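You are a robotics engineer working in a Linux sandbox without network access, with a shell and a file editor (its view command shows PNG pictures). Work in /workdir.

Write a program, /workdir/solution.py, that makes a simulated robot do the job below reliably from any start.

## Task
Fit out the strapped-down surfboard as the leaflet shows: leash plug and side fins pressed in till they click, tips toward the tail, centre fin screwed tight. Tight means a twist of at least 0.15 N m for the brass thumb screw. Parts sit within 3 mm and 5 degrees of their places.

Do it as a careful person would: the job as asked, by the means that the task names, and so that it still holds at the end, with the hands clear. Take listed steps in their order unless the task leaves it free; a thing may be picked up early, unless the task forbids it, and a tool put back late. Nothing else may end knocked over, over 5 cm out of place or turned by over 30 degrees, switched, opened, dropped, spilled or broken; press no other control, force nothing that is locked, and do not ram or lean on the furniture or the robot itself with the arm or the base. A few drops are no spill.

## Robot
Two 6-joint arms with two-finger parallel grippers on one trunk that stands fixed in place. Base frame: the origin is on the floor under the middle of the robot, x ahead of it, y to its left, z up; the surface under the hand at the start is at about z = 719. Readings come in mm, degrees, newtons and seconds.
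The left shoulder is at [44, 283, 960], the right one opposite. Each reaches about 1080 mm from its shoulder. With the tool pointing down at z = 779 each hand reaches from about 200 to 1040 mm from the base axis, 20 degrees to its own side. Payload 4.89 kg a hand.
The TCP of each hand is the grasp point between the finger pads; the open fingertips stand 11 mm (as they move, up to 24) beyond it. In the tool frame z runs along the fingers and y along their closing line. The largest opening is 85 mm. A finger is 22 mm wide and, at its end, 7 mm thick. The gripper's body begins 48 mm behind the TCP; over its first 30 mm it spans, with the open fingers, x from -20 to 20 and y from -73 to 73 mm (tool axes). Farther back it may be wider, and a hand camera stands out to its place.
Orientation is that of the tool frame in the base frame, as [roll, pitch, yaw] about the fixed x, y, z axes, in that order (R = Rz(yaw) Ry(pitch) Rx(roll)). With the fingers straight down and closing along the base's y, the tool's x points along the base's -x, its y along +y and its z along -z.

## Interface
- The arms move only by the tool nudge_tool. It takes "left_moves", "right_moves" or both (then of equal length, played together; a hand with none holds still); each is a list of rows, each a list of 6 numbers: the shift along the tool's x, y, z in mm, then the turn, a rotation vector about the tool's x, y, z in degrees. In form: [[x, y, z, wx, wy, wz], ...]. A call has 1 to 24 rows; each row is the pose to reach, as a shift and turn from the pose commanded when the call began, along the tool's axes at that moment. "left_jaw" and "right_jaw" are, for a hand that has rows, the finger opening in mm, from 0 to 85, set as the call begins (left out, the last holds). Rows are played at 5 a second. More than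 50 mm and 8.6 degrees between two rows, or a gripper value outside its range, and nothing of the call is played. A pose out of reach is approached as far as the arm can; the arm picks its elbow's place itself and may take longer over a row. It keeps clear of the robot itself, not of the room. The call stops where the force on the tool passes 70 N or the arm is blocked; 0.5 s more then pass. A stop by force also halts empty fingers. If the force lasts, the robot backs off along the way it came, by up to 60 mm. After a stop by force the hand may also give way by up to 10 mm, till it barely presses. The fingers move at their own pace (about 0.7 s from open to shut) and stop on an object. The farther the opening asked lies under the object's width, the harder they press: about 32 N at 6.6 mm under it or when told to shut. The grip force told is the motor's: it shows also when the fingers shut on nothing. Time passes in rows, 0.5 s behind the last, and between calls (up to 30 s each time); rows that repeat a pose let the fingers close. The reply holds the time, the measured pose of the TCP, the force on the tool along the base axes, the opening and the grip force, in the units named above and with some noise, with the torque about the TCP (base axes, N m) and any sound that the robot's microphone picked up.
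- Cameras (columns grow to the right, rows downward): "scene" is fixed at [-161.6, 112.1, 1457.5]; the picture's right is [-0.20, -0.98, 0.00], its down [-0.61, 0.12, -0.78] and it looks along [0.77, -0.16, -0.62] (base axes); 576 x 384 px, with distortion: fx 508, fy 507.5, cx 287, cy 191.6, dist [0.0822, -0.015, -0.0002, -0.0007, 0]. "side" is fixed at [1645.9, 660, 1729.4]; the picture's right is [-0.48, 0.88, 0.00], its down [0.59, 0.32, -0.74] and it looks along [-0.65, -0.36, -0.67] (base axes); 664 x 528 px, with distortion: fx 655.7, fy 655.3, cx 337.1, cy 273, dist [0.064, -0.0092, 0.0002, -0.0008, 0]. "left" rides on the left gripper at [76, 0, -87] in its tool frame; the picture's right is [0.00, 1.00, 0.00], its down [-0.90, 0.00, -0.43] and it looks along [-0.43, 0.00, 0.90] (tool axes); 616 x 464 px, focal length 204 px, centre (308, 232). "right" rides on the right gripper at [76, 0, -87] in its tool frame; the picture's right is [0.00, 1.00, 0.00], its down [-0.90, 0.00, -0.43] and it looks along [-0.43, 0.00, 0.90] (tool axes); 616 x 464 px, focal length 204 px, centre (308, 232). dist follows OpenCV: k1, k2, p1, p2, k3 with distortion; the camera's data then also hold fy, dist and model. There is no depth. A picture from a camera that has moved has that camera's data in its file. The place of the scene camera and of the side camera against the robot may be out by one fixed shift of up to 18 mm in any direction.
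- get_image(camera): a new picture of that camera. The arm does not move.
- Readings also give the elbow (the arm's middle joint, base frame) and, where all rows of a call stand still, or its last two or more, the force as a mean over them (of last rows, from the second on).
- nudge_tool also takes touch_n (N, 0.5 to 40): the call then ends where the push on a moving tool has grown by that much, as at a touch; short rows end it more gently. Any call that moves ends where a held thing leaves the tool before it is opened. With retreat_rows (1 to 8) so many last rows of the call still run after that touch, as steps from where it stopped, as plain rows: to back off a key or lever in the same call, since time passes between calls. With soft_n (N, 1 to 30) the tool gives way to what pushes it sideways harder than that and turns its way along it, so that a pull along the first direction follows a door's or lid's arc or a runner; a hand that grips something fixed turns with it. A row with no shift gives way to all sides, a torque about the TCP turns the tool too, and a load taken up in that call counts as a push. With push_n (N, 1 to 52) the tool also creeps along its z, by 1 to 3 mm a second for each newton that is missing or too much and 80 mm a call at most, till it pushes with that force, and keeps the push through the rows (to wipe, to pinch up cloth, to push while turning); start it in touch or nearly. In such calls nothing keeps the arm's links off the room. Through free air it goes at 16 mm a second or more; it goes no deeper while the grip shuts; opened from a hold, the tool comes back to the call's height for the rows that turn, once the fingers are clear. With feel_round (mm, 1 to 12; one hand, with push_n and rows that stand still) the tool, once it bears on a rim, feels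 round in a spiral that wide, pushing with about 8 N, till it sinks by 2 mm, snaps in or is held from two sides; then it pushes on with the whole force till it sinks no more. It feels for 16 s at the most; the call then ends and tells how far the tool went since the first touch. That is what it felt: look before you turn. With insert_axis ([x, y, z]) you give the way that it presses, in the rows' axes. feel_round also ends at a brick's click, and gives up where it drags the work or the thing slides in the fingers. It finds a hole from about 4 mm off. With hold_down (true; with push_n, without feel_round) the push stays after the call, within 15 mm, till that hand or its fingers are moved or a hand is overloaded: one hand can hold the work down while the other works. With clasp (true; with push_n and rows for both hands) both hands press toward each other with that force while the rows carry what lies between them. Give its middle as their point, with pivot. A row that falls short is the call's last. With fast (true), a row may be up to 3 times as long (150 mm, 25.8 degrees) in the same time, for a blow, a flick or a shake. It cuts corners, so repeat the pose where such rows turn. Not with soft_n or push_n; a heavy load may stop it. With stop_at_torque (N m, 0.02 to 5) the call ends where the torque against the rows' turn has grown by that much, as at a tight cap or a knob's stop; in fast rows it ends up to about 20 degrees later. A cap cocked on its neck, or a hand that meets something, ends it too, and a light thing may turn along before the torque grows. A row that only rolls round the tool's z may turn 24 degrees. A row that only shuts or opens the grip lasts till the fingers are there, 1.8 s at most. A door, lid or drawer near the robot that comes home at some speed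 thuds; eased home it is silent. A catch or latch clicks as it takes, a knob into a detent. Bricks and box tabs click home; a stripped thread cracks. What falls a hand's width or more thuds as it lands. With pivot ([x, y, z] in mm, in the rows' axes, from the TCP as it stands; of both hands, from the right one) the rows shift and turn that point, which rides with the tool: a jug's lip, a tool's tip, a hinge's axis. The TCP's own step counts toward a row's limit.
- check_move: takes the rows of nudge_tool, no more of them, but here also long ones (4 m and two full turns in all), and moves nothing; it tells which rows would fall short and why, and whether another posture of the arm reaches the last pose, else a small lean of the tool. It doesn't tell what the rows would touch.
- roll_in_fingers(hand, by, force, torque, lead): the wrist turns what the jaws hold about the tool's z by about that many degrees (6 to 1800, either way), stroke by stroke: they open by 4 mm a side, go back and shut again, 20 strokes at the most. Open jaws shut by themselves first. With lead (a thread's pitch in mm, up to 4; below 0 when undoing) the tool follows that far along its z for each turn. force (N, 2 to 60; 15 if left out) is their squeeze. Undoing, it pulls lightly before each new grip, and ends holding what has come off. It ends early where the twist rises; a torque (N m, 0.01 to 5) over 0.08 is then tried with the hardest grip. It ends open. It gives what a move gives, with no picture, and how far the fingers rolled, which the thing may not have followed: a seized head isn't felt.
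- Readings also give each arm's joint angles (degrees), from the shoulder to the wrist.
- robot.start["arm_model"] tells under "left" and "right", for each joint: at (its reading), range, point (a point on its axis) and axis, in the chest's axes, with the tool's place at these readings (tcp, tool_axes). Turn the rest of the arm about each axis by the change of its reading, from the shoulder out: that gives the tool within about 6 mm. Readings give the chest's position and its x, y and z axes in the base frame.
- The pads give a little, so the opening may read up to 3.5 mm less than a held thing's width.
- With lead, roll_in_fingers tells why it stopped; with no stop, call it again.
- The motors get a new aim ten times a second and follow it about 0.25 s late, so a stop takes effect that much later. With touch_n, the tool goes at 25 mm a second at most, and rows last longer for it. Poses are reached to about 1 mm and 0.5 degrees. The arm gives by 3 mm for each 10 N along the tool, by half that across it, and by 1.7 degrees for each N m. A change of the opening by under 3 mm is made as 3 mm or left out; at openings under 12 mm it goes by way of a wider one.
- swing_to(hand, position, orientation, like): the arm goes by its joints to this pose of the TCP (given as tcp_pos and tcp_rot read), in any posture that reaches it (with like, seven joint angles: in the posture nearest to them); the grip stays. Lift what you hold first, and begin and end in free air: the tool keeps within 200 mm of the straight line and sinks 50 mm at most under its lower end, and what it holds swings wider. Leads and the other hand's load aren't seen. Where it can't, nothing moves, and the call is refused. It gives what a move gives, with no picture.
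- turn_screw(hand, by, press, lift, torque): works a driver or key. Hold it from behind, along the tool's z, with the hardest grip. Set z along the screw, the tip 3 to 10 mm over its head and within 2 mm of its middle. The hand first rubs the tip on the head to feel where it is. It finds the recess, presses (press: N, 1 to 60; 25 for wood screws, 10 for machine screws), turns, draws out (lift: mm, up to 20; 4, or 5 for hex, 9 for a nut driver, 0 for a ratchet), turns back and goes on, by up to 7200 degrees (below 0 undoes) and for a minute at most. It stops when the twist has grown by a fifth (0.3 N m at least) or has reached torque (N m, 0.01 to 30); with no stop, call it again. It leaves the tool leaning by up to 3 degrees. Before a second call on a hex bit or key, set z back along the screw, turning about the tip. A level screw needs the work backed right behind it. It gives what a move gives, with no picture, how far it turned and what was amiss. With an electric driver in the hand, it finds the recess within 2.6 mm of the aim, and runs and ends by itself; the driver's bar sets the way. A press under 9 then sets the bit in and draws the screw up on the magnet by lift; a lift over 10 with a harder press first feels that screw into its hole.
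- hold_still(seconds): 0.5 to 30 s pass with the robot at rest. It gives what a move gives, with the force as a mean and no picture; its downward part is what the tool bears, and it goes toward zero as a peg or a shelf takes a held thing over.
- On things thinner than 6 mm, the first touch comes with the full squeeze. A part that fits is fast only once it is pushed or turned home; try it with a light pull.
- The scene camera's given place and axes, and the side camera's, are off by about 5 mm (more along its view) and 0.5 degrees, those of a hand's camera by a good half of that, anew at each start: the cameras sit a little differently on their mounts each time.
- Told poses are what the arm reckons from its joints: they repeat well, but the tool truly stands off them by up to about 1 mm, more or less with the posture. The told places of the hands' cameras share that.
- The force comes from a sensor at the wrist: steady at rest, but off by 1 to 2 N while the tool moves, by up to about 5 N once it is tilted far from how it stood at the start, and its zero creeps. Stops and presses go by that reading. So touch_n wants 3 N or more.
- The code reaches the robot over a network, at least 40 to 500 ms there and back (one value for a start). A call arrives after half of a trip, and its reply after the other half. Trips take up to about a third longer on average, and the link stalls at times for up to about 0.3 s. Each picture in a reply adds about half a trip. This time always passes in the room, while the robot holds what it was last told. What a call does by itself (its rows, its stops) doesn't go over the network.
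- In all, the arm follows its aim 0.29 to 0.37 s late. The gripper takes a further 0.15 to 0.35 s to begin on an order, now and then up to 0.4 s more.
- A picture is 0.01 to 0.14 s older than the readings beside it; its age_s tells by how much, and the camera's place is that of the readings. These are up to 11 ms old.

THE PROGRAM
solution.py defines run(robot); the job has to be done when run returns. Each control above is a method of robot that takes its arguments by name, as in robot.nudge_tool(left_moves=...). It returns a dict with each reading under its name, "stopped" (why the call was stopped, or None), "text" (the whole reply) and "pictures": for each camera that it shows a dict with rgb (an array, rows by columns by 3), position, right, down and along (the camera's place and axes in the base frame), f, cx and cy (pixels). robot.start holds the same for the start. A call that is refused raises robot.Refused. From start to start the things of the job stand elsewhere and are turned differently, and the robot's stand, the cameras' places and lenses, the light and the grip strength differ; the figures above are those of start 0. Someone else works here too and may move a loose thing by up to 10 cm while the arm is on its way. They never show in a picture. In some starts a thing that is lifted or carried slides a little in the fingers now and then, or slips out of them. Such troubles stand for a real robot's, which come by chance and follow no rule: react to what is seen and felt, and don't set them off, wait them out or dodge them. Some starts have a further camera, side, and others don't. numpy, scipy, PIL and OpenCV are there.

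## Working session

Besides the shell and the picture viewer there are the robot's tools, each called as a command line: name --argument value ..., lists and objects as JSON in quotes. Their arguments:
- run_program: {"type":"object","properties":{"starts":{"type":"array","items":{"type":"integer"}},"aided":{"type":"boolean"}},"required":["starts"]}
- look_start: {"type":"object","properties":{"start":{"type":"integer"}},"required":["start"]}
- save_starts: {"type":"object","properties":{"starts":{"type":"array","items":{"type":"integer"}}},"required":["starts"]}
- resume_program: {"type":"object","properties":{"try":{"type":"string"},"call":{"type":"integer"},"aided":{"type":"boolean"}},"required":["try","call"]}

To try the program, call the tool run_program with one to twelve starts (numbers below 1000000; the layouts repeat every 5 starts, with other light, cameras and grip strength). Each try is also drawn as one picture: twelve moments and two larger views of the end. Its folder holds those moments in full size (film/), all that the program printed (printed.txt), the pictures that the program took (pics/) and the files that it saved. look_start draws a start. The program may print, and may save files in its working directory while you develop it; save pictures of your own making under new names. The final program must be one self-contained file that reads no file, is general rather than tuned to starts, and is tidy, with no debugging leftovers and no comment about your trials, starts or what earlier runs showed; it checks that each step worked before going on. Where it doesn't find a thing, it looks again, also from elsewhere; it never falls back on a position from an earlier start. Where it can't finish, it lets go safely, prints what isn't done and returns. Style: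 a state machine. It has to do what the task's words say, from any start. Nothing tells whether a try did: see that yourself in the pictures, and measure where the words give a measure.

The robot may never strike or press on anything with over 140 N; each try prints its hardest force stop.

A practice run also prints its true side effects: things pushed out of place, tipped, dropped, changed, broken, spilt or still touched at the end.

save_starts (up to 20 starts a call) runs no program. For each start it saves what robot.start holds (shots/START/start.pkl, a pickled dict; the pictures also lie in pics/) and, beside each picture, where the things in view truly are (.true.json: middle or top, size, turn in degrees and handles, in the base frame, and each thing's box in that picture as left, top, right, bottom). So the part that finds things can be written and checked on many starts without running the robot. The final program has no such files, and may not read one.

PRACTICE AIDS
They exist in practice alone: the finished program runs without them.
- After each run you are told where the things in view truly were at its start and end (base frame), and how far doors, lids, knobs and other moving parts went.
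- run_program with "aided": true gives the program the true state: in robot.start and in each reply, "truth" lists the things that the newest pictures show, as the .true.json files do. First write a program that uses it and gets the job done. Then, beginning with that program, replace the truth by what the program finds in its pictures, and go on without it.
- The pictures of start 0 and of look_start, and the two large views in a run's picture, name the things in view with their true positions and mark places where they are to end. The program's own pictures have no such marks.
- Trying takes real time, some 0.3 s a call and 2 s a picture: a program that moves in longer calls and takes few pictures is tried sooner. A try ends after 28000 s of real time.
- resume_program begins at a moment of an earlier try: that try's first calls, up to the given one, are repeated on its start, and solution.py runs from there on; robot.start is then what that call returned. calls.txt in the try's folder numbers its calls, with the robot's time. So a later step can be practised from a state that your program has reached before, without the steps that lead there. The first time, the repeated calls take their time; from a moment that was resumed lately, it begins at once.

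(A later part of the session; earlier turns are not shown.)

```bash
cd /workdir && ls -la . src dev runs && cat src/1_base.py
```

```text
.:
total 40
drwxr-xr-x  8 agent agent 4096 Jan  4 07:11 .
drwxr-xr-x 22 root  root  4096 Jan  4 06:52 ..
drwxr-xr-x  2 agent agent 4096 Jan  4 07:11 dev
drwxr-xr-x  2 agent agent 4096 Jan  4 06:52 pics
drwxr-xr-x  8 agent agent 4096 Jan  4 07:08 runs
drwxr-xr-x 22 agent agent 4096 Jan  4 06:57 shots
-rw-r--r--  1 agent agent 5198 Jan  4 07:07 solution.py
drwxr-xr-x  2 agent agent 4096 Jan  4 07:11 src
drwxr-xr-x  3 agent agent 4096 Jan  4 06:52 start0

dev:
total 48
drwxr-xr-x 2 agent agent 4096 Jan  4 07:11 .
drwxr-xr-x 8 agent agent 4096 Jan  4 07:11 ..
-rw-r--r-- 1 agent agent  796 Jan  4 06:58 e1.py
-rw-r--r-- 1 agent agent 1009 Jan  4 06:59 e2.py
-rw-r--r-- 1 agent agent 1427 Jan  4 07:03 e3.py
-rw-r--r-- 1 agent agent 1622 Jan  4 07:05 e4.py
-rw-r--r-- 1 agent agent 1265 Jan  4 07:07 e5.py
-rw-r--r-- 1 agent agent 3933 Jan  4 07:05 lib0.py
-rw-r--r-- 1 agent agent  529 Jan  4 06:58 mont.py
-rw-r--r-- 1 agent agent 1241 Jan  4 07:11 t_start.py
-rw-r--r-- 1 agent agent 2087 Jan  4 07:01 vis0.py
-rw-r--r-- 1 agent agent  388 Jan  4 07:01 x0.pkl

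runs:
total 32
drwxr-xr-x 8 agent agent 4096 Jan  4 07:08 .
drwxr-xr-x 8 agent agent 4096 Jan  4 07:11 ..
drwxr-xr-x 4 agent agent 4096 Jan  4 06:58 002_start0
drwxr-xr-x 4 agent agent 4096 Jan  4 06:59 003_start0
drwxr-xr-x 4 agent agent 4096 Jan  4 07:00 004_start0
drwxr-xr-x 4 agent agent 4096 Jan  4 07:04 005_start0
drwxr-xr-x 4 agent agent 4096 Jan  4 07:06 006_start0
drwxr-xr-x 4 agent agent 4096 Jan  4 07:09 007_start0

src:
total 40
drwxr-xr-x 2 agent agent  4096 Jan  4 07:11 .
drwxr-xr-x 8 agent agent  4096 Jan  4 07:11 ..
-rw-r--r-- 1 agent agent  7483 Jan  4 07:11 1_base.py
-rw-r--r-- 1 agent agent  7998 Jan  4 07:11 2_arm.py
-rw-r--r-- 1 agent agent 14562 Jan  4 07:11 3_vision.py
"""Fits out a strapped-down surfboard in the order of its leaflet.

Leash plug, centre fin, thumb screw, the two orange fins, the two yellow fins.  A state
machine (class Job) takes each part through fetching, carrying, entering, fastening and
inspecting.  Lengths are in mm, angles in degrees, and poses are 4 x 4 matrices.

The frames of the board, the rack and the fins have x toward the tail and z up.
"""
import itertools
from collections import Counter, namedtuple
from enum import Enum, auto

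import cv2
import numpy as np
from numpy.linalg import inv, norm
from scipy import ndimage
from scipy.optimize import least_squares
from scipy.spatial import cKDTree
from scipy.spatial.transform import Rotation


class Trouble(Exception):
    """A step did not work out."""


# ------------------------------------------------------------------------------ geometry

UP = np.array([0.0, 0.0, 1.0])


def pose(x=0.0, y=0.0, z=0.0, rx=0.0, ry=0.0, rz=0.0):
    """The pose with this shift and this rotation vector."""
    matrix = np.eye(4)
    matrix[:3, :3] = Rotation.from_rotvec([rx, ry, rz], degrees=True).as_matrix()
    matrix[:3, 3] = x, y, z
    return matrix


def six(matrix):
    """The shift and the rotation vector of a pose."""
    return np.r_[matrix[:3, 3], Rotation.from_matrix(matrix[:3, :3]).as_rotvec(degrees=True)]


def apply(matrix, points):
    return np.asarray(points, float) @ matrix[:3, :3].T + matrix[:3, 3]


def raised(matrix, height):
    return pose(z=height) @ matrix


def placed(matrix, point):
    """The same orientation at another point."""
    return pose(*(point - matrix[:3, 3])) @ matrix


def between(first, second, share):
    return first @ pose(*(six(inv(first) @ second) * share))


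def gap(first, second):
    """The distance and the angle from one pose to another."""
    change = six(inv(first) @ second)
    return norm(change[:3]), norm(change[3:])


def unit(vectors):
    return vectors / (norm(vectors, axis=-1, keepdims=True) + 1e-12)


def heading(vector):
    return np.degrees(np.arctan2(vector[1], vector[0]))


def tilt(matrix):
    return np.degrees(np.arccos(np.clip(matrix[2, 2], -1, 1)))


def wrap(angle, period=360.0):
    return (angle + period / 2) % period - period / 2


DOWN = pose(ry=180)


# -------------------------------------------------------------------------------- shapes
# An outline is an array (n, 3, 3): for each sample its point, tangent and outward direction.

def line_edges(start, end, outward, spacing):
    start, end = np.array(start, float), np.array(end, float)
    count = max(1, round(norm(end - start) / spacing))
    return np.array([(start + (end - start) * (i + 0.5) / count, unit(end - start), outward)
                     for i in range(count)])


def ring_edges(centre, radius, count):
    angles = (np.arange(count) + 0.5) * 2 * np.pi / count
    outward = np.c_[np.cos(angles), np.sin(angles), np.zeros(count)]
    return np.stack([outward * radius + centre, np.cross(UP, outward), outward], axis=1)


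def box_edges(x, y, length, width, corner):
    """The straight sides of a level rectangle with rounded corners."""
    a, b = length / 2, width / 2
    sides = []
    for s in (1, -1):
        sides.append(line_edges((x - a + corner, y + s * b, 0), (x + a - corner, y + s * b, 0), (0, s, 0), 5))
        sides.append(line_edges((x + s * a, y - b + corner, 0), (x + s * a, y + b - corner, 0), (s, 0, 0), 1.5))
    return np.vstack(sides)


def profile_edges(corners, y, spacing):
    """A line through (x, z) corners that runs clockwise round a fin seen from -y."""
    return np.vstack([line_edges((a[0], y, a[1]), (b[0], y, b[1]),
                                 unit(np.array([a[1] - b[1], 0, b[0] - a[0]])), spacing)
                      for a, b in zip(corners, corners[1:])])


class Fin:
    """A fin; its origin is the middle of the blade's foot, with the tab below it."""

    depth = 15.0

    def __init__(self, name, hue, blade, tab, thickness):
        self.name, self.hue, self.tab, self.thickness = name, hue, tab, thickness
        self.blade = np.array(blade, float)
        self.height = self.blade[:, 1].max()
        self.blade_edges = profile_edges(self.blade, 0, 5)
        self.core = self.height * np.array([(x, 0, z) for x, z in (
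            (-0.3, 0.12), (-0.15, 0.35), (0.0, 0.55), (0.2, 0.7), (0.4, 0.82), (0.55, 0.91), (0.22, 0.45))])
        foot = line_edges((tab[0], 0, -self.depth), (tab[1], 0, -self.depth), -UP, 5)
        self.hull = np.vstack([self.blade_edges[:, 0], foot[:, 0]])

    def outline(self, eye):
        """Blade and tab as seen from the side."""
        front, back = self.tab
        tab = [(back, -3), (back, -self.depth), (front, -self.depth), (front, -3)]
        return np.vstack([self.blade_edges, profile_edges(tab, np.sign(eye[1]) * self.thickness / 2, 3)])


class Round:
    """The plug or the screw; its origin is the middle of its top face."""

    def __init__(self, name, hue, radius, head, depth):
        self.name, self.hue, self.radius, self.head, self.depth = name, hue, radius, head, depth
        self.top = ring_edges((0, 0, 0), radius, 36)
        self.core = self.top[::4, 0] * 0.87
        self.hull = np.vstack([self.top[::3, 0], self.top[::3, 0] - UP * head, [-UP * depth]])

    def outline(self, eye):
        """The rim of the face that shows, and the near half of the other rim."""
        bottom = ring_edges((0, 0, -self.head), self.radius, 36)
        shown, other = (self.top, bottom) if eye[2] > -self.head / 2 else (bottom, self.top)
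        facing = np.sum(unit(eye - other[:, 0]) * other[:, 2], axis=1)
        return np.vstack([shown[facing < 0], other[facing >= 0]])


BLADE = np.array([(-54.3, 0), (-44.8, 18.3), (-33.7, 38.3), (-20.5, 58.3), (-8, 71.5), (10, 86), (24, 95),
                  (41, 103.3), (56.4, 108.8), (69, 112), (75, 109.5), (78, 105), (71, 97.5), (60.5, 88),
                  (52.1, 78.3), (44.5, 63.3), (41.8, 48), (41.8, 33.3), (46.3, 14), (53.5, 0)])
ORANGE = Fin("orange side fin", 17, BLADE, (-44, 44), 6.6)
YELLOW = Fin("yellow side fin", 45, BLADE * (0.797, 0.812), (-35, 35), 6.6)
TEAL = Fin("teal centre fin", 190, BLADE * (1.065, 1.205), (-100, 50), 8.8)
PLUG = Round("leash plug", 357, 11.9, 18.0, 18.0)
SCREW = Round("thumb screw", 40, 11.8, 12.0, 31.0)

# The centre fin's tab runs on ahead of its blade as a tongue with the screw's hole.
SCREW_HOLE = np.array([-88.0, 0.0, 0.0])
TONGUE_EDGES = np.vstack([line_edges((-98, s * 4.4, 0), (-60, s * 4.4, 0), (0, s, 0), 3) for s in (1, -1)]
                         + [line_edges((-100, -3, 0), (-100, 3, 0), (-1, 0, 0), 1),
                            ring_edges(SCREW_HOLE, 2.3, 12) * [[1], [1], [-1]]])

# The board's origin is the middle of the plug's cup.  Flanges: x, y, length, width.
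FLANGES = np.array([(0, 0, 35.8, 35.8), (-138.1, 0, 173.2, 31.5),
                    (-150, 110, 93.5, 29), (-150, -110, 93.5, 29),
                    (-300, 135, 111.4, 29), (-300, -135, 111.4, 29)])
BOARD_EDGES = np.vstack([ring_edges((0, 0, 0), FLANGES[0, 2] / 2, 32)]
                        + [box_edges(*flange, 9) for flange in FLANGES[1:]])
BOARD_PLAN = ((-1030, -800, -450, -300, -150, -40, 35), (60, 200, 220, 205, 172, 132, 85))
BOARD_OVER_TABLE = 90.7

# The rack's origin is the foot of the blade in its middle slot.
RACK_SLOTS = (-106, -53, 0, 53, 106)
RACK_BOLTS = [(x, y, -1) for x in (-60.2, 60.2) for y in (-118.5, 118.5)]
RACK_PLAN = ((-110, 70), (-127, 127))
RACK_OVER_TABLE = 19.0
```

```bash
cd /workdir && cat src/2_arm.py
```

```text
# ---------------------------------------------------------------------------------- arms

Posture = namedtuple("Posture", "slack roll balls")
CAMERA = np.array([76.0, 0.0, -87.0])


def fingertip(opening):
    """How far the fingertips stand beyond the TCP; the fingers swing on 57 mm links."""
    return np.sqrt(57.15 ** 2 - (opening / 2 - 5.5) ** 2) - 32.9


def hand_balls(opening):
    """Balls (x, y, z, radius) in the tool frame that cover the hand behind its pads."""
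    y, z = opening / 2, fingertip(opening)
    knuckle = 54 + opening / 10
    finger = [(y + 7, z - 22, 11), (y + 14, z - 42, 15), ((y + 22 + knuckle) / 2, -46, 15), (knuckle, -68, 15)]
    balls = [(0, s * out, back, radius) for s in (1, -1) for out, back, radius in finger]
    balls += [(0, s * 18, -68, 20) for s in (1, -1)] + [(77, s * 22, -98, 18) for s in (1, 0, -1)]
    return np.array(balls + [(0, 0, -110, 42), (-42, 0, -98, 22), (0, 0, -155, 45), (0, 0, -200, 45)])


def hand_blocks(opening):
    """Convex blocks in the tool frame that cover what the hand hides from its own camera."""
    y, z = opening / 2, fingertip(opening)
    pad = [(11, y, z), (11, y + 8, z), (11, y + 15, z - 12), (11, y, z - 40), (11, y + 17, z - 40)]
    links = [(20, y - 1, z - 38), (20, y + 30, z - 42), (20, 5, -75), (20, 75, -75)]
    blocks = [[(sx * a, sy * b, c) for a, b, c in block for sx in (1, -1)]
              for block in (pad, links) for sy in (1, -1)]
    return blocks + [[(a, sy * 40, c) for a, c in ((-30, -45), (20, -48), (38, -82)) for sy in (1, -1)]]


class Link:
    """The line to the robot; it keeps the newest readings and all that was heard."""

    def __init__(self, robot):
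        self.robot = robot
        self.readings = robot.start
        self.sounds = []

    def call(self, control, **arguments):
        try:
            reply = getattr(self.robot, control)(**arguments)
        except self.robot.Refused as refusal:
            raise Trouble(f"{control} was refused: {refusal}") from refusal
        self.sounds += [line for line in reply["text"].splitlines() if line.startswith("heard")]
        if "left_tcp_pos" in reply:
            self.readings = reply
        return reply

    def clicks(self):
        return sum("snap" in sound or "click" in sound for sound in self.sounds)


class Arm:
    """One arm with its hand and camera.

    Rows count from the commanded pose, which is never told, and sticking joints leave the
    hand a little off it.  So `aim` follows that pose with a Kalman filter.
    """

    def __init__(self, link, name):
        self.link, self.name = link, name
        self.side = 1 if name == "left" else -1
        self.mount = np.eye(4)
        self.calibrated = False
        self.zero = np.zeros(3)
        self.reset_aim()
        model = link.robot.start["arm_model"][name]
        joints = np.array(model["point"]) + link.readings["chest position"]
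        across = np.array(model["axis"][1])
        self.base = joints[0]
        self.upper, self.fore = (norm(np.cross(joints[i + 1] - joints[i], across)) for i in (2, 3))
        self.offset = abs((joints[5] - joints[0]) @ across)
        self.neck = norm(joints[6] - joints[5])
        self.length = norm(np.subtract(model["tcp"], model["point"][6]))

    def read(self, what):
        return self.link.readings[f"{self.name}_{what}"]

    @property
    def tool(self):
        turn = Rotation.from_euler("xyz", self.read("tcp_rot"), degrees=True)
        return pose(*self.read("tcp_pos"), *turn.as_rotvec(degrees=True))

    @property
    def opening(self):
        return self.read("grip_width")

    @property
    def force(self):
        return np.array(self.link.readings.get(f"{self.name}_mean force", self.read("wrist_force"))) - self.zero

    def tare(self):
        self.zero = self.zero + self.force

    def reset_aim(self):
        self.aim = self.tool
        self.doubt = np.diag([0.5] * 3 + [0.25] * 3) ** 2

    def posture(self, tool, opening=30):
        """For a pose of the tool: the reach left over, the last joint's angle, and balls round the arm."""
        wrist = tool[:3, 3] - self.length * tool[:3, 2]
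        out = wrist - self.base
        swing = np.arctan2(out[1], out[0]) + self.side * np.arcsin(min(1, self.offset / norm(out[:2])))
        ahead = np.array([np.cos(swing), np.sin(swing), 0])
        across = np.cross(UP, ahead)
        neck = unit(np.cross(tool[:3, 2], across))
        bend = wrist - self.neck * neck
        end = bend + self.side * self.offset * across
        span = norm(end - self.base)
        cosine = (self.upper ** 2 + span ** 2 - self.fore ** 2) / (2 * self.upper * span)
        rise = np.arcsin((end - self.base)[2] / span) + np.arccos(np.clip(cosine, -1, 1))
        elbow = self.base + self.upper * (np.cos(rise) * ahead + np.sin(rise) * UP)
        links = [wrist, wrist - 20 * tool[:3, 2], (wrist + bend) / 2, bend, bend - 20 * neck, (bend + end) / 2]
        links += [end + (elbow - end) * share for share in np.linspace(0, 1, 9)]
        hand = hand_balls(opening)
        balls = np.vstack([np.c_[apply(tool, hand[:, :3]), hand[:, 3]], np.c_[links, np.full(len(links), 52)]])
        roll = np.degrees(np.arctan2(neck @ tool[:3, 1], -neck @ tool[:3, 0]))
        return Posture(min(self.upper + self.fore - span, span - 200), roll, balls)

    def reaches(self, tool, slack=6):
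        posture = self.posture(tool)
        return posture.slack >= slack and abs(posture.roll) < 165

    def upright(self, point, roll=0.0):
        """The tool pointing down at a point, with the last joint at this angle."""
        tool = placed(DOWN, point)
        return tool @ pose(rz=wrap(roll - self.posture(tool).roll))

    def move(self, *stations, step=40.0, jaw=None, touch=None, rest=2):
        """Goes straight through the stations, `step` mm a row.  False if the robot stopped short."""
        path, last = [], self.aim
        for station in stations:
            distance, angle = gap(last, station)
            count = int(np.ceil(max(distance / step, angle / min(7.0, step), 1)))
            path += [between(last, station, (i + 1) / count) for i in range(count)]
            last = station
        path += [last] * rest
        for first in range(0, len(path), 24):
            batch = path[first:first + 24]
            order = {f"{self.name}_moves": [six(inv(self.aim) @ row).tolist() for row in batch]}
            if jaw is not None and first == 0:
                order[f"{self.name}_jaw"] = jaw
            if touch:
                order["touch_n"] = touch
            if self.link.call("nudge_tool", **order)["stopped"]:
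                self.reset_aim()
                return False
            self._follow(batch[-1])
        return True

    def _follow(self, aim):
        carry = np.eye(6)
        carry[:3, 3:] = np.radians(np.cross(np.eye(3), aim[:3, 3] - self.aim[:3, 3])).T
        self.doubt = carry @ self.doubt @ carry.T + np.diag([0.03] * 3 + [0.003] * 3) ** 2
        self.aim = aim

    def glide(self, *stations, **options):
        """A move that ends in free air, where the reading shows how the commanded pose stands."""
        if not self.move(*stations, **options):
            raise Trouble(f"the {self.name} arm stopped: {self.link.readings['stopped']}")
        tool = self.tool
        error = np.r_[tool[:3, 3] - self.aim[:3, 3], six(tool @ inv(self.aim))[3:]]
        if norm(error[:3]) > 8:
            self.reset_aim()
            raise Trouble(f"the {self.name} arm fell short by {norm(error[:3]):.0f} mm")
        gain = self.doubt @ inv(self.doubt + np.diag([0.4] * 3 + [0.2] * 3) ** 2)
        change = gain @ error
        self.doubt = self.doubt - gain @ self.doubt
        self.aim = placed(pose(0, 0, 0, *change[3:]) @ self.aim, self.aim[:3, 3] + change[:3])
        self.tare()

    def set_jaw(self, opening):
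        self.move(jaw=opening, rest=7)

    def look(self):
        return View(self.link.call("get_image", camera=self.name)["pictures"][self.name], self)
```

```bash
cd /workdir && cat src/3_vision.py
```

```text
# -------------------------------------------------------------------------------- vision

Fit = namedtuple("Fit", "pose share count")


class View:
    """A picture with its camera."""

    def __init__(self, picture, arm=None):
        self.rgb = cv2.GaussianBlur(np.asarray(picture["rgb"], np.float32), (0, 0), 0.7)
        turn = Rotation.from_matrix(np.c_[picture["right"], picture["down"], picture["along"]])
        self.told = pose(*picture["position"], *turn.as_rotvec(degrees=True))
        self.focal = np.array([picture["f"], picture.get("fy", picture["f"])])
        self.centre = np.array([picture["cx"], picture["cy"]]) - 0.5
        self.bulge = picture.get("dist", (0, 0))[:2]
        self.arm = arm
        self.hidden = np.zeros(self.rgb.shape[:2], np.uint8)
        if arm:
            self.tool = arm.tool
            for block in hand_blocks(arm.opening):
                self.hide(apply(self.tool, block), 3 if arm.calibrated else 10)

    @property
    def camera(self):
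        return self.told @ self.arm.mount if self.arm else self.told

    def _stretch(self, flat):
        square = np.minimum(np.sum(flat ** 2, axis=-1, keepdims=True), 2)
        return 1 + self.bulge[0] * square + self.bulge[1] * square ** 2

    def pixels(self, points):
        """Where points given in the camera's frame show."""
        flat = points[..., :2] / np.maximum(points[..., 2:], 1)
        return flat * self._stretch(flat) * self.focal + self.centre

    def project(self, points):
        return self.pixels(apply(inv(self.camera), points))

    def on_level(self, pixels, height):
        """Where the rays of these pixels meet a level plane."""
        flat = (pixels - self.centre) / self.focal
        flat = flat / self._stretch(flat / self._stretch(flat))
        rays = np.c_[flat, np.ones(len(flat))] @ self.camera[:3, :3].T
        eye = self.camera[:3, 3]
        return eye + rays * (height - eye[2]) / np.minimum(rays[:, 2:], -1e-3)

    def hide(self, points, margin):
        """Leaves what lies behind these points out of all searches."""
        hull = cv2.convexHull(np.clip(self.project(points), -5000, 5000).round().astype(np.int32))
        cv2.fillConvexPoly(self.hidden, hull, 1)
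        cv2.polylines(self.hidden, [hull], True, 1, 2 * margin)

    def sample(self, pixels, image=None):
        """The values at a grid of pixels, and whether each is in plain sight."""
        grid = np.clip(pixels, -9, 9999).astype(np.float32)
        values = cv2.remap(self.rgb if image is None else image, grid, None, cv2.INTER_LINEAR,
                           borderMode=cv2.BORDER_REPLICATE)
        return values, cv2.remap(self.hidden, grid, None, cv2.INTER_NEAREST, borderValue=1) == 0


def likeness(rgb, hue):
    """From 0 to 1: how much white-balanced colours look like strong paint of this hue."""
    hsv = cv2.cvtColor(np.float32(rgb), cv2.COLOR_RGB2HSV)
    width, dull = (22, 0.15) if hue == TEAL.hue else (10, 0.4)
    return np.exp(-0.5 * (wrap(hsv[..., 0] - hue) / width) ** 2) * np.clip((hsv[..., 1] - dull) / 0.3, 0, 1)


def dark_to_light(inner, outer):
    """Judges the edge of a dark flange on the white board."""
    return (outer.min(axis=-1) > 1.25 * inner.min(axis=-1) + 10) & (inner.min(axis=-1) > 0.5 * inner.max(axis=-1))


def any_edge(inner, outer):
    return np.ones(inner.shape[:2])


def paint_ends(colour):
    """Judges edges that have this colour inside and another one outside."""
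    def tint(rgb):
        return (rgb + 4) / np.sum(rgb + 4, axis=-1, keepdims=True)

    def judge(inner, outer):
        near, far = (norm(tint(side) - tint(colour), axis=-1) for side in (inner, outer))
        return np.exp(-(near / 0.16) ** 2) * np.clip(0.25 + (far - near) / 0.06, 0.02, 1)
    return judge


def find_edges(view, to_camera, outline, judge, reach):
    """Seeks each sample of an outline within `reach` pixels.

    Returns the points found, their pixels and normals, and how many samples were in sight.
    """
    points = outline[:, 0]
    at, ahead, outside = (view.pixels(apply(to_camera, points + 0.2 * shift))
                          for shift in (0, outline[:, 1], outline[:, 2]))
    along = unit(ahead - at)
    normal = along[:, ::-1] * (1, -1)
    normal *= np.sign(np.sum(normal * (outside - at), axis=1, keepdims=True))
    steps = np.arange(-reach - 2.5, reach + 2.51, 0.5)
    grid = at[:, None] + steps[:, None] * normal[:, None]
    profile = np.mean([view.sample(grid + shift * along[:, None])[0] for shift in (-1, 0, 1)], axis=0)
    in_sight = view.sample(grid)[1]
    slope = profile[:, 6:-2] - profile[:, 2:-6]
    grey = slope.mean(axis=-1, keepdims=True)
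    strength = norm(grey + 2 * (slope - grey), axis=-1)
    score = strength * judge(profile[:, :-8], profile[:, 8:]) * in_sight[:, :-8] * in_sight[:, 8:]
    score *= np.exp(-0.5 * (steps[4:-4] / reach) ** 2)
    peaks = (strength[:, 1:-1] >= strength[:, :-2]) & (strength[:, 1:-1] > strength[:, 2:])
    score = score[:, 1:-1] * peaks
    rows, best = np.arange(len(points)), score.argmax(axis=1)
    before, top, after = (strength[rows, best + i] for i in range(3))
    shift = steps[5:-5][best] + 0.25 * (before - after) / np.minimum(before - 2 * top + after, -1e-6)
    found = score[rows, best] > 7
    pixels = at + shift[:, None] * normal
    return points[found], pixels[found], normal[found], int(in_sight[:, len(steps) // 2].sum())


def adjust(sightings, to_camera, spread, reaches):
    """Finds the numbers that lay outlines on the edges in the pictures.

    sightings: (view, outline, judge); to_camera(numbers, view) poses the outline; spread is how
    far from zero each number is expected.  Returns the numbers, and the share and the count of
    samples that then lie on an edge.
    """
    spread = np.r_[spread, 0.4]
    free = spread > 0
    scaled = np.zeros(free.sum())

    def numbers(values):
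        full = np.zeros(len(spread))
        full[free] = values * spread[free]
        return full[:-1], full[-1]

    def misses(values):
        guess, bloom = numbers(values)
        poses = {view: to_camera(guess, view) for view in views}
        return np.concatenate([np.sum((view.pixels(apply(poses[view], points)) - pixels) * normal, axis=1) + bloom
                               for view, points, pixels, normal, _ in edges])

    def costs(values):
        miss = misses(values) / softness
        return np.r_[np.sign(miss) * np.sqrt(np.log1p(miss ** 2)), values]

    views = {view for view, _, _ in sightings}
    for reach in reaches:
        softness = max(0.6, reach / 4)
        edges = [(view, *find_edges(view, to_camera(numbers(scaled)[0], view), outline, judge, reach))
                 for view, outline, judge in sightings]
        scaled = least_squares(costs, scaled, max_nfev=25).x
    count = int(np.sum(np.abs(misses(scaled)) < 1.2))
    return numbers(scaled)[0], count / max(1, sum(edge[-1] for edge in edges)), count


def fit_pose(sightings, guess, spread, reaches):
    """Refines the pose of a thing; spread is given along and about its own axes."""
    change, share, count = adjust(sightings, lambda x, view: inv(view.camera) @ guess @ pose(*x), spread, reaches)
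    return Fit(guess @ pose(*change), share, count)


def board_sightings(views):
    return [(view, BOARD_EDGES, dark_to_light) for view in views]


def colour_of(view, shape, where):
    values, in_sight = view.sample(view.project(apply(where, shape.core))[None])
    return np.median(values[in_sight] if in_sight.any() else values[0], axis=0)


def fit_part(views, shape, guess, spread, reaches, outline=None):
    sightings = [(view, shape.outline(apply(inv(guess), view.camera[:3, 3])) if outline is None else outline,
                  paint_ends(colour_of(view, shape, guess))) for view in views]
    return fit_pose(sightings, guess, spread, reaches)


def find_board(view, height):
    """Matches dark patches on white with the pattern of the flanges; its scale gives the height."""
    white = cv2.morphologyEx(view.rgb.min(axis=2), cv2.MORPH_CLOSE, np.ones((41, 41), np.uint8))
    dark = (view.rgb.max(axis=2) < 0.65 * white) & (white > 60) & (view.hidden == 0)
    count, labels, stats, _ = cv2.connectedComponentsWithStats(dark.astype(np.uint8))
    patches = []
    for label in range(1, count):
        if 12 < stats[label, cv2.CC_STAT_AREA] < 8000:
            flat = view.on_level(np.argwhere(labels == label)[:, ::-1], height)[:, :2]
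            middle, size, _ = cv2.minAreaRect(flat.astype(np.float32))
            if 18 < max(size) < 260 and 12 < min(size) < 60:
                patches.append((complex(*middle), max(size)))
    if len(patches) < 3:
        return None
    middles, lengths = (np.array(column) for column in zip(*patches))
    pattern = FLANGES[:, 0] + 1j * FLANGES[:, 1]
    best, match = 2.3, None
    for i, j in itertools.permutations(range(len(patches)), 2):
        for a, b in itertools.combinations(range(len(pattern)), 2):
            turn = (middles[i] - middles[j]) / (pattern[a] - pattern[b])
            if 0.65 < abs(turn) < 1.5:
                expected = (pattern - pattern[a]) * turn + middles[i]
                miss = np.abs(expected[:, None] - middles) + 0.5 * np.abs(FLANGES[:, 2:3] * abs(turn) - lengths)
                score = np.maximum(0, 1 - miss.min(axis=1) / 20).sum()
                if score > best:
                    best, match = score, (expected[0], turn)
    if match is None:
        return None
    cup, turn = match
    eye = view.camera[:3, 3]
    guess = pose(*(eye + ((cup.real, cup.imag, height) - eye) / abs(turn)), rz=np.angle(turn, deg=True))
    fit = fit_pose(board_sightings([view]), guess, (10, 10, 10, 0, 0, 3), (5, 3, 2))
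    return fit if fit.share > 0.5 and fit.count > 120 else None


def white_balance(view, board):
    """The gains that make the board's paint white in this camera."""
    spots = [(x, y, 0) for x in range(-330, 0, 30) for y in (-65, -40, 40, 65)]
    values, in_sight = view.sample(view.project(apply(board, spots))[None])
    values = values[in_sight]
    values = values[(values.min(axis=1) > 0.6 * values.max(axis=1)) & (values.min(axis=1) > 70)]
    if len(values) < 8:
        return np.ones(3)
    return np.median(values.mean(axis=1, keepdims=True) / values, axis=0)


def level_grid(frame, half, pitch):
    ticks = np.arange(-half, half + 0.01, pitch)
    x, y = np.meshgrid(ticks, ticks)
    return apply(frame, np.dstack([x, y, np.zeros_like(x)]))


def find_rack(views, gains, around, half, pitch, turns):
    """Seeks a teal fin between side fins of either colour, on a level grid round a pose.

    Returns the rack's pose, the fin in each slot and a score from 0 to 1.
    """
    grid = level_grid(around, half + 150, pitch)
    evidence = {}
    for fin in (TEAL, ORANGE, YELLOW):
        paint = [likeness(view.rgb * gain, fin.hue) for view, gain in zip(views, gains)]
        evidence[fin] = []
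        for spot in fin.core:
            values, in_sight = np.swapaxes([view.sample(view.project(grid + UP * spot[2]), image)
                                            for view, image in zip(views, paint)], 0, 1)
            doubt = 0.3
            mean = (np.sum(np.sqrt(values) * in_sight, axis=0) / (in_sight.sum(axis=0) + doubt)) ** 2
            evidence[fin].append(mean.astype(np.float32))

    def blade(fin, y, turn):
        shifts = apply(pose(rz=turn), fin.core + (0, y, 0))[:, :2] / pitch
        return np.mean([cv2.warpAffine(layer, np.c_[np.eye(2), -shift], layer.shape)
                        for layer, shift in zip(evidence[fin], shifts)], axis=0)

    orders = [order[:2] + (TEAL,) + order[2:] for order in set(itertools.permutations((ORANGE, YELLOW) * 2))]
    best = (None, None, 0.0)
    for turn in turns:
        scores = {(fin, y): np.log(blade(fin, y, turn) + 0.02)
                  for y in RACK_SLOTS for fin in ((ORANGE, YELLOW) if y else (TEAL,))}
        for order in orders:
            total = np.exp((sum(scores[key] for key in zip(order, RACK_SLOTS)) + scores[TEAL, 0]) / 6)
            cell = np.unravel_index(total.argmax(), total.shape)
            if total[cell] > best[2]:
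                best = placed(around @ pose(rz=turn), grid[cell]), order, total[cell]
    return best


def fit_rack(views, guess, stock, spread, reaches):
    """Refines the rack's pose by its bolts and by the fins in it; stock maps a slot's y to its fin."""
    bolts = np.vstack([ring_edges(bolt, 4, 12) for bolt in RACK_BOLTS])
    sightings = [(view, bolts, any_edge) for view in views]
    for view, (y, fin) in itertools.product(views, stock.items()):
        eye = apply(inv(guess @ pose(y=y)), view.camera[:3, 3])
        outline = fin.blade_edges[np.abs(unit(eye - fin.blade_edges[:, 0])[:, 1]) > 0.3]
        if fin is TEAL:
            outline = np.vstack([outline, TONGUE_EDGES])
        if len(outline):
            sightings.append((view, outline + [(0, y, 0), (0, 0, 0), (0, 0, 0)],
                              paint_ends(colour_of(view, fin, guess @ pose(y=y)))))
    return fit_pose(sightings, guess, spread, reaches)


def find_round(views, gains, shape, around, half, heights):
    """Seeks a disc of the part's colour that all views see at one place.  Returns it and a score."""
    pitch = 1.5
    radius = norm(level_grid(np.eye(4), 21, pitch), axis=-1)
    disc, ring = (np.float32(area) / area.sum() for area in (radius < 11, (radius > 15) & (radius < 21)))
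    paint = [likeness(view.rgb * gain, shape.hue) for view, gain in zip(views, gains)]
    best = (None, 0.0)
    for height in heights:
        grid = level_grid(pose(around[0], around[1], height), half, pitch)
        scores = []
        for view, image in zip(views, paint):
            values, in_sight = view.sample(view.project(grid), image)
            scores.append((cv2.filter2D(values, -1, disc) - cv2.filter2D(values, -1, ring)) * in_sight)
        total = np.min(scores, axis=0)
        cell = np.unravel_index(total.argmax(), total.shape)
        if total[cell] > best[1]:
            best = grid[cell], total[cell]
    return best


def find_bar(view, plug):
    """The turn of the plug's bright bar against the pose given, and how well it stands out."""
    turns = np.arange(-90, 90, 1.0)
    spots = np.array([(x, 0, -3.0) for x in (-7, -6, -5, -4, 4, 5, 6, 7)])
    values, _ = view.sample(view.project(np.array([apply(plug @ pose(rz=turn), spots) for turn in turns])))
    light = ndimage.gaussian_filter1d(values[..., 1:].mean(axis=(1, 2)), 5, mode="wrap")
    return turns[light.argmax()], light.max() / (np.median(light) + 5)
```

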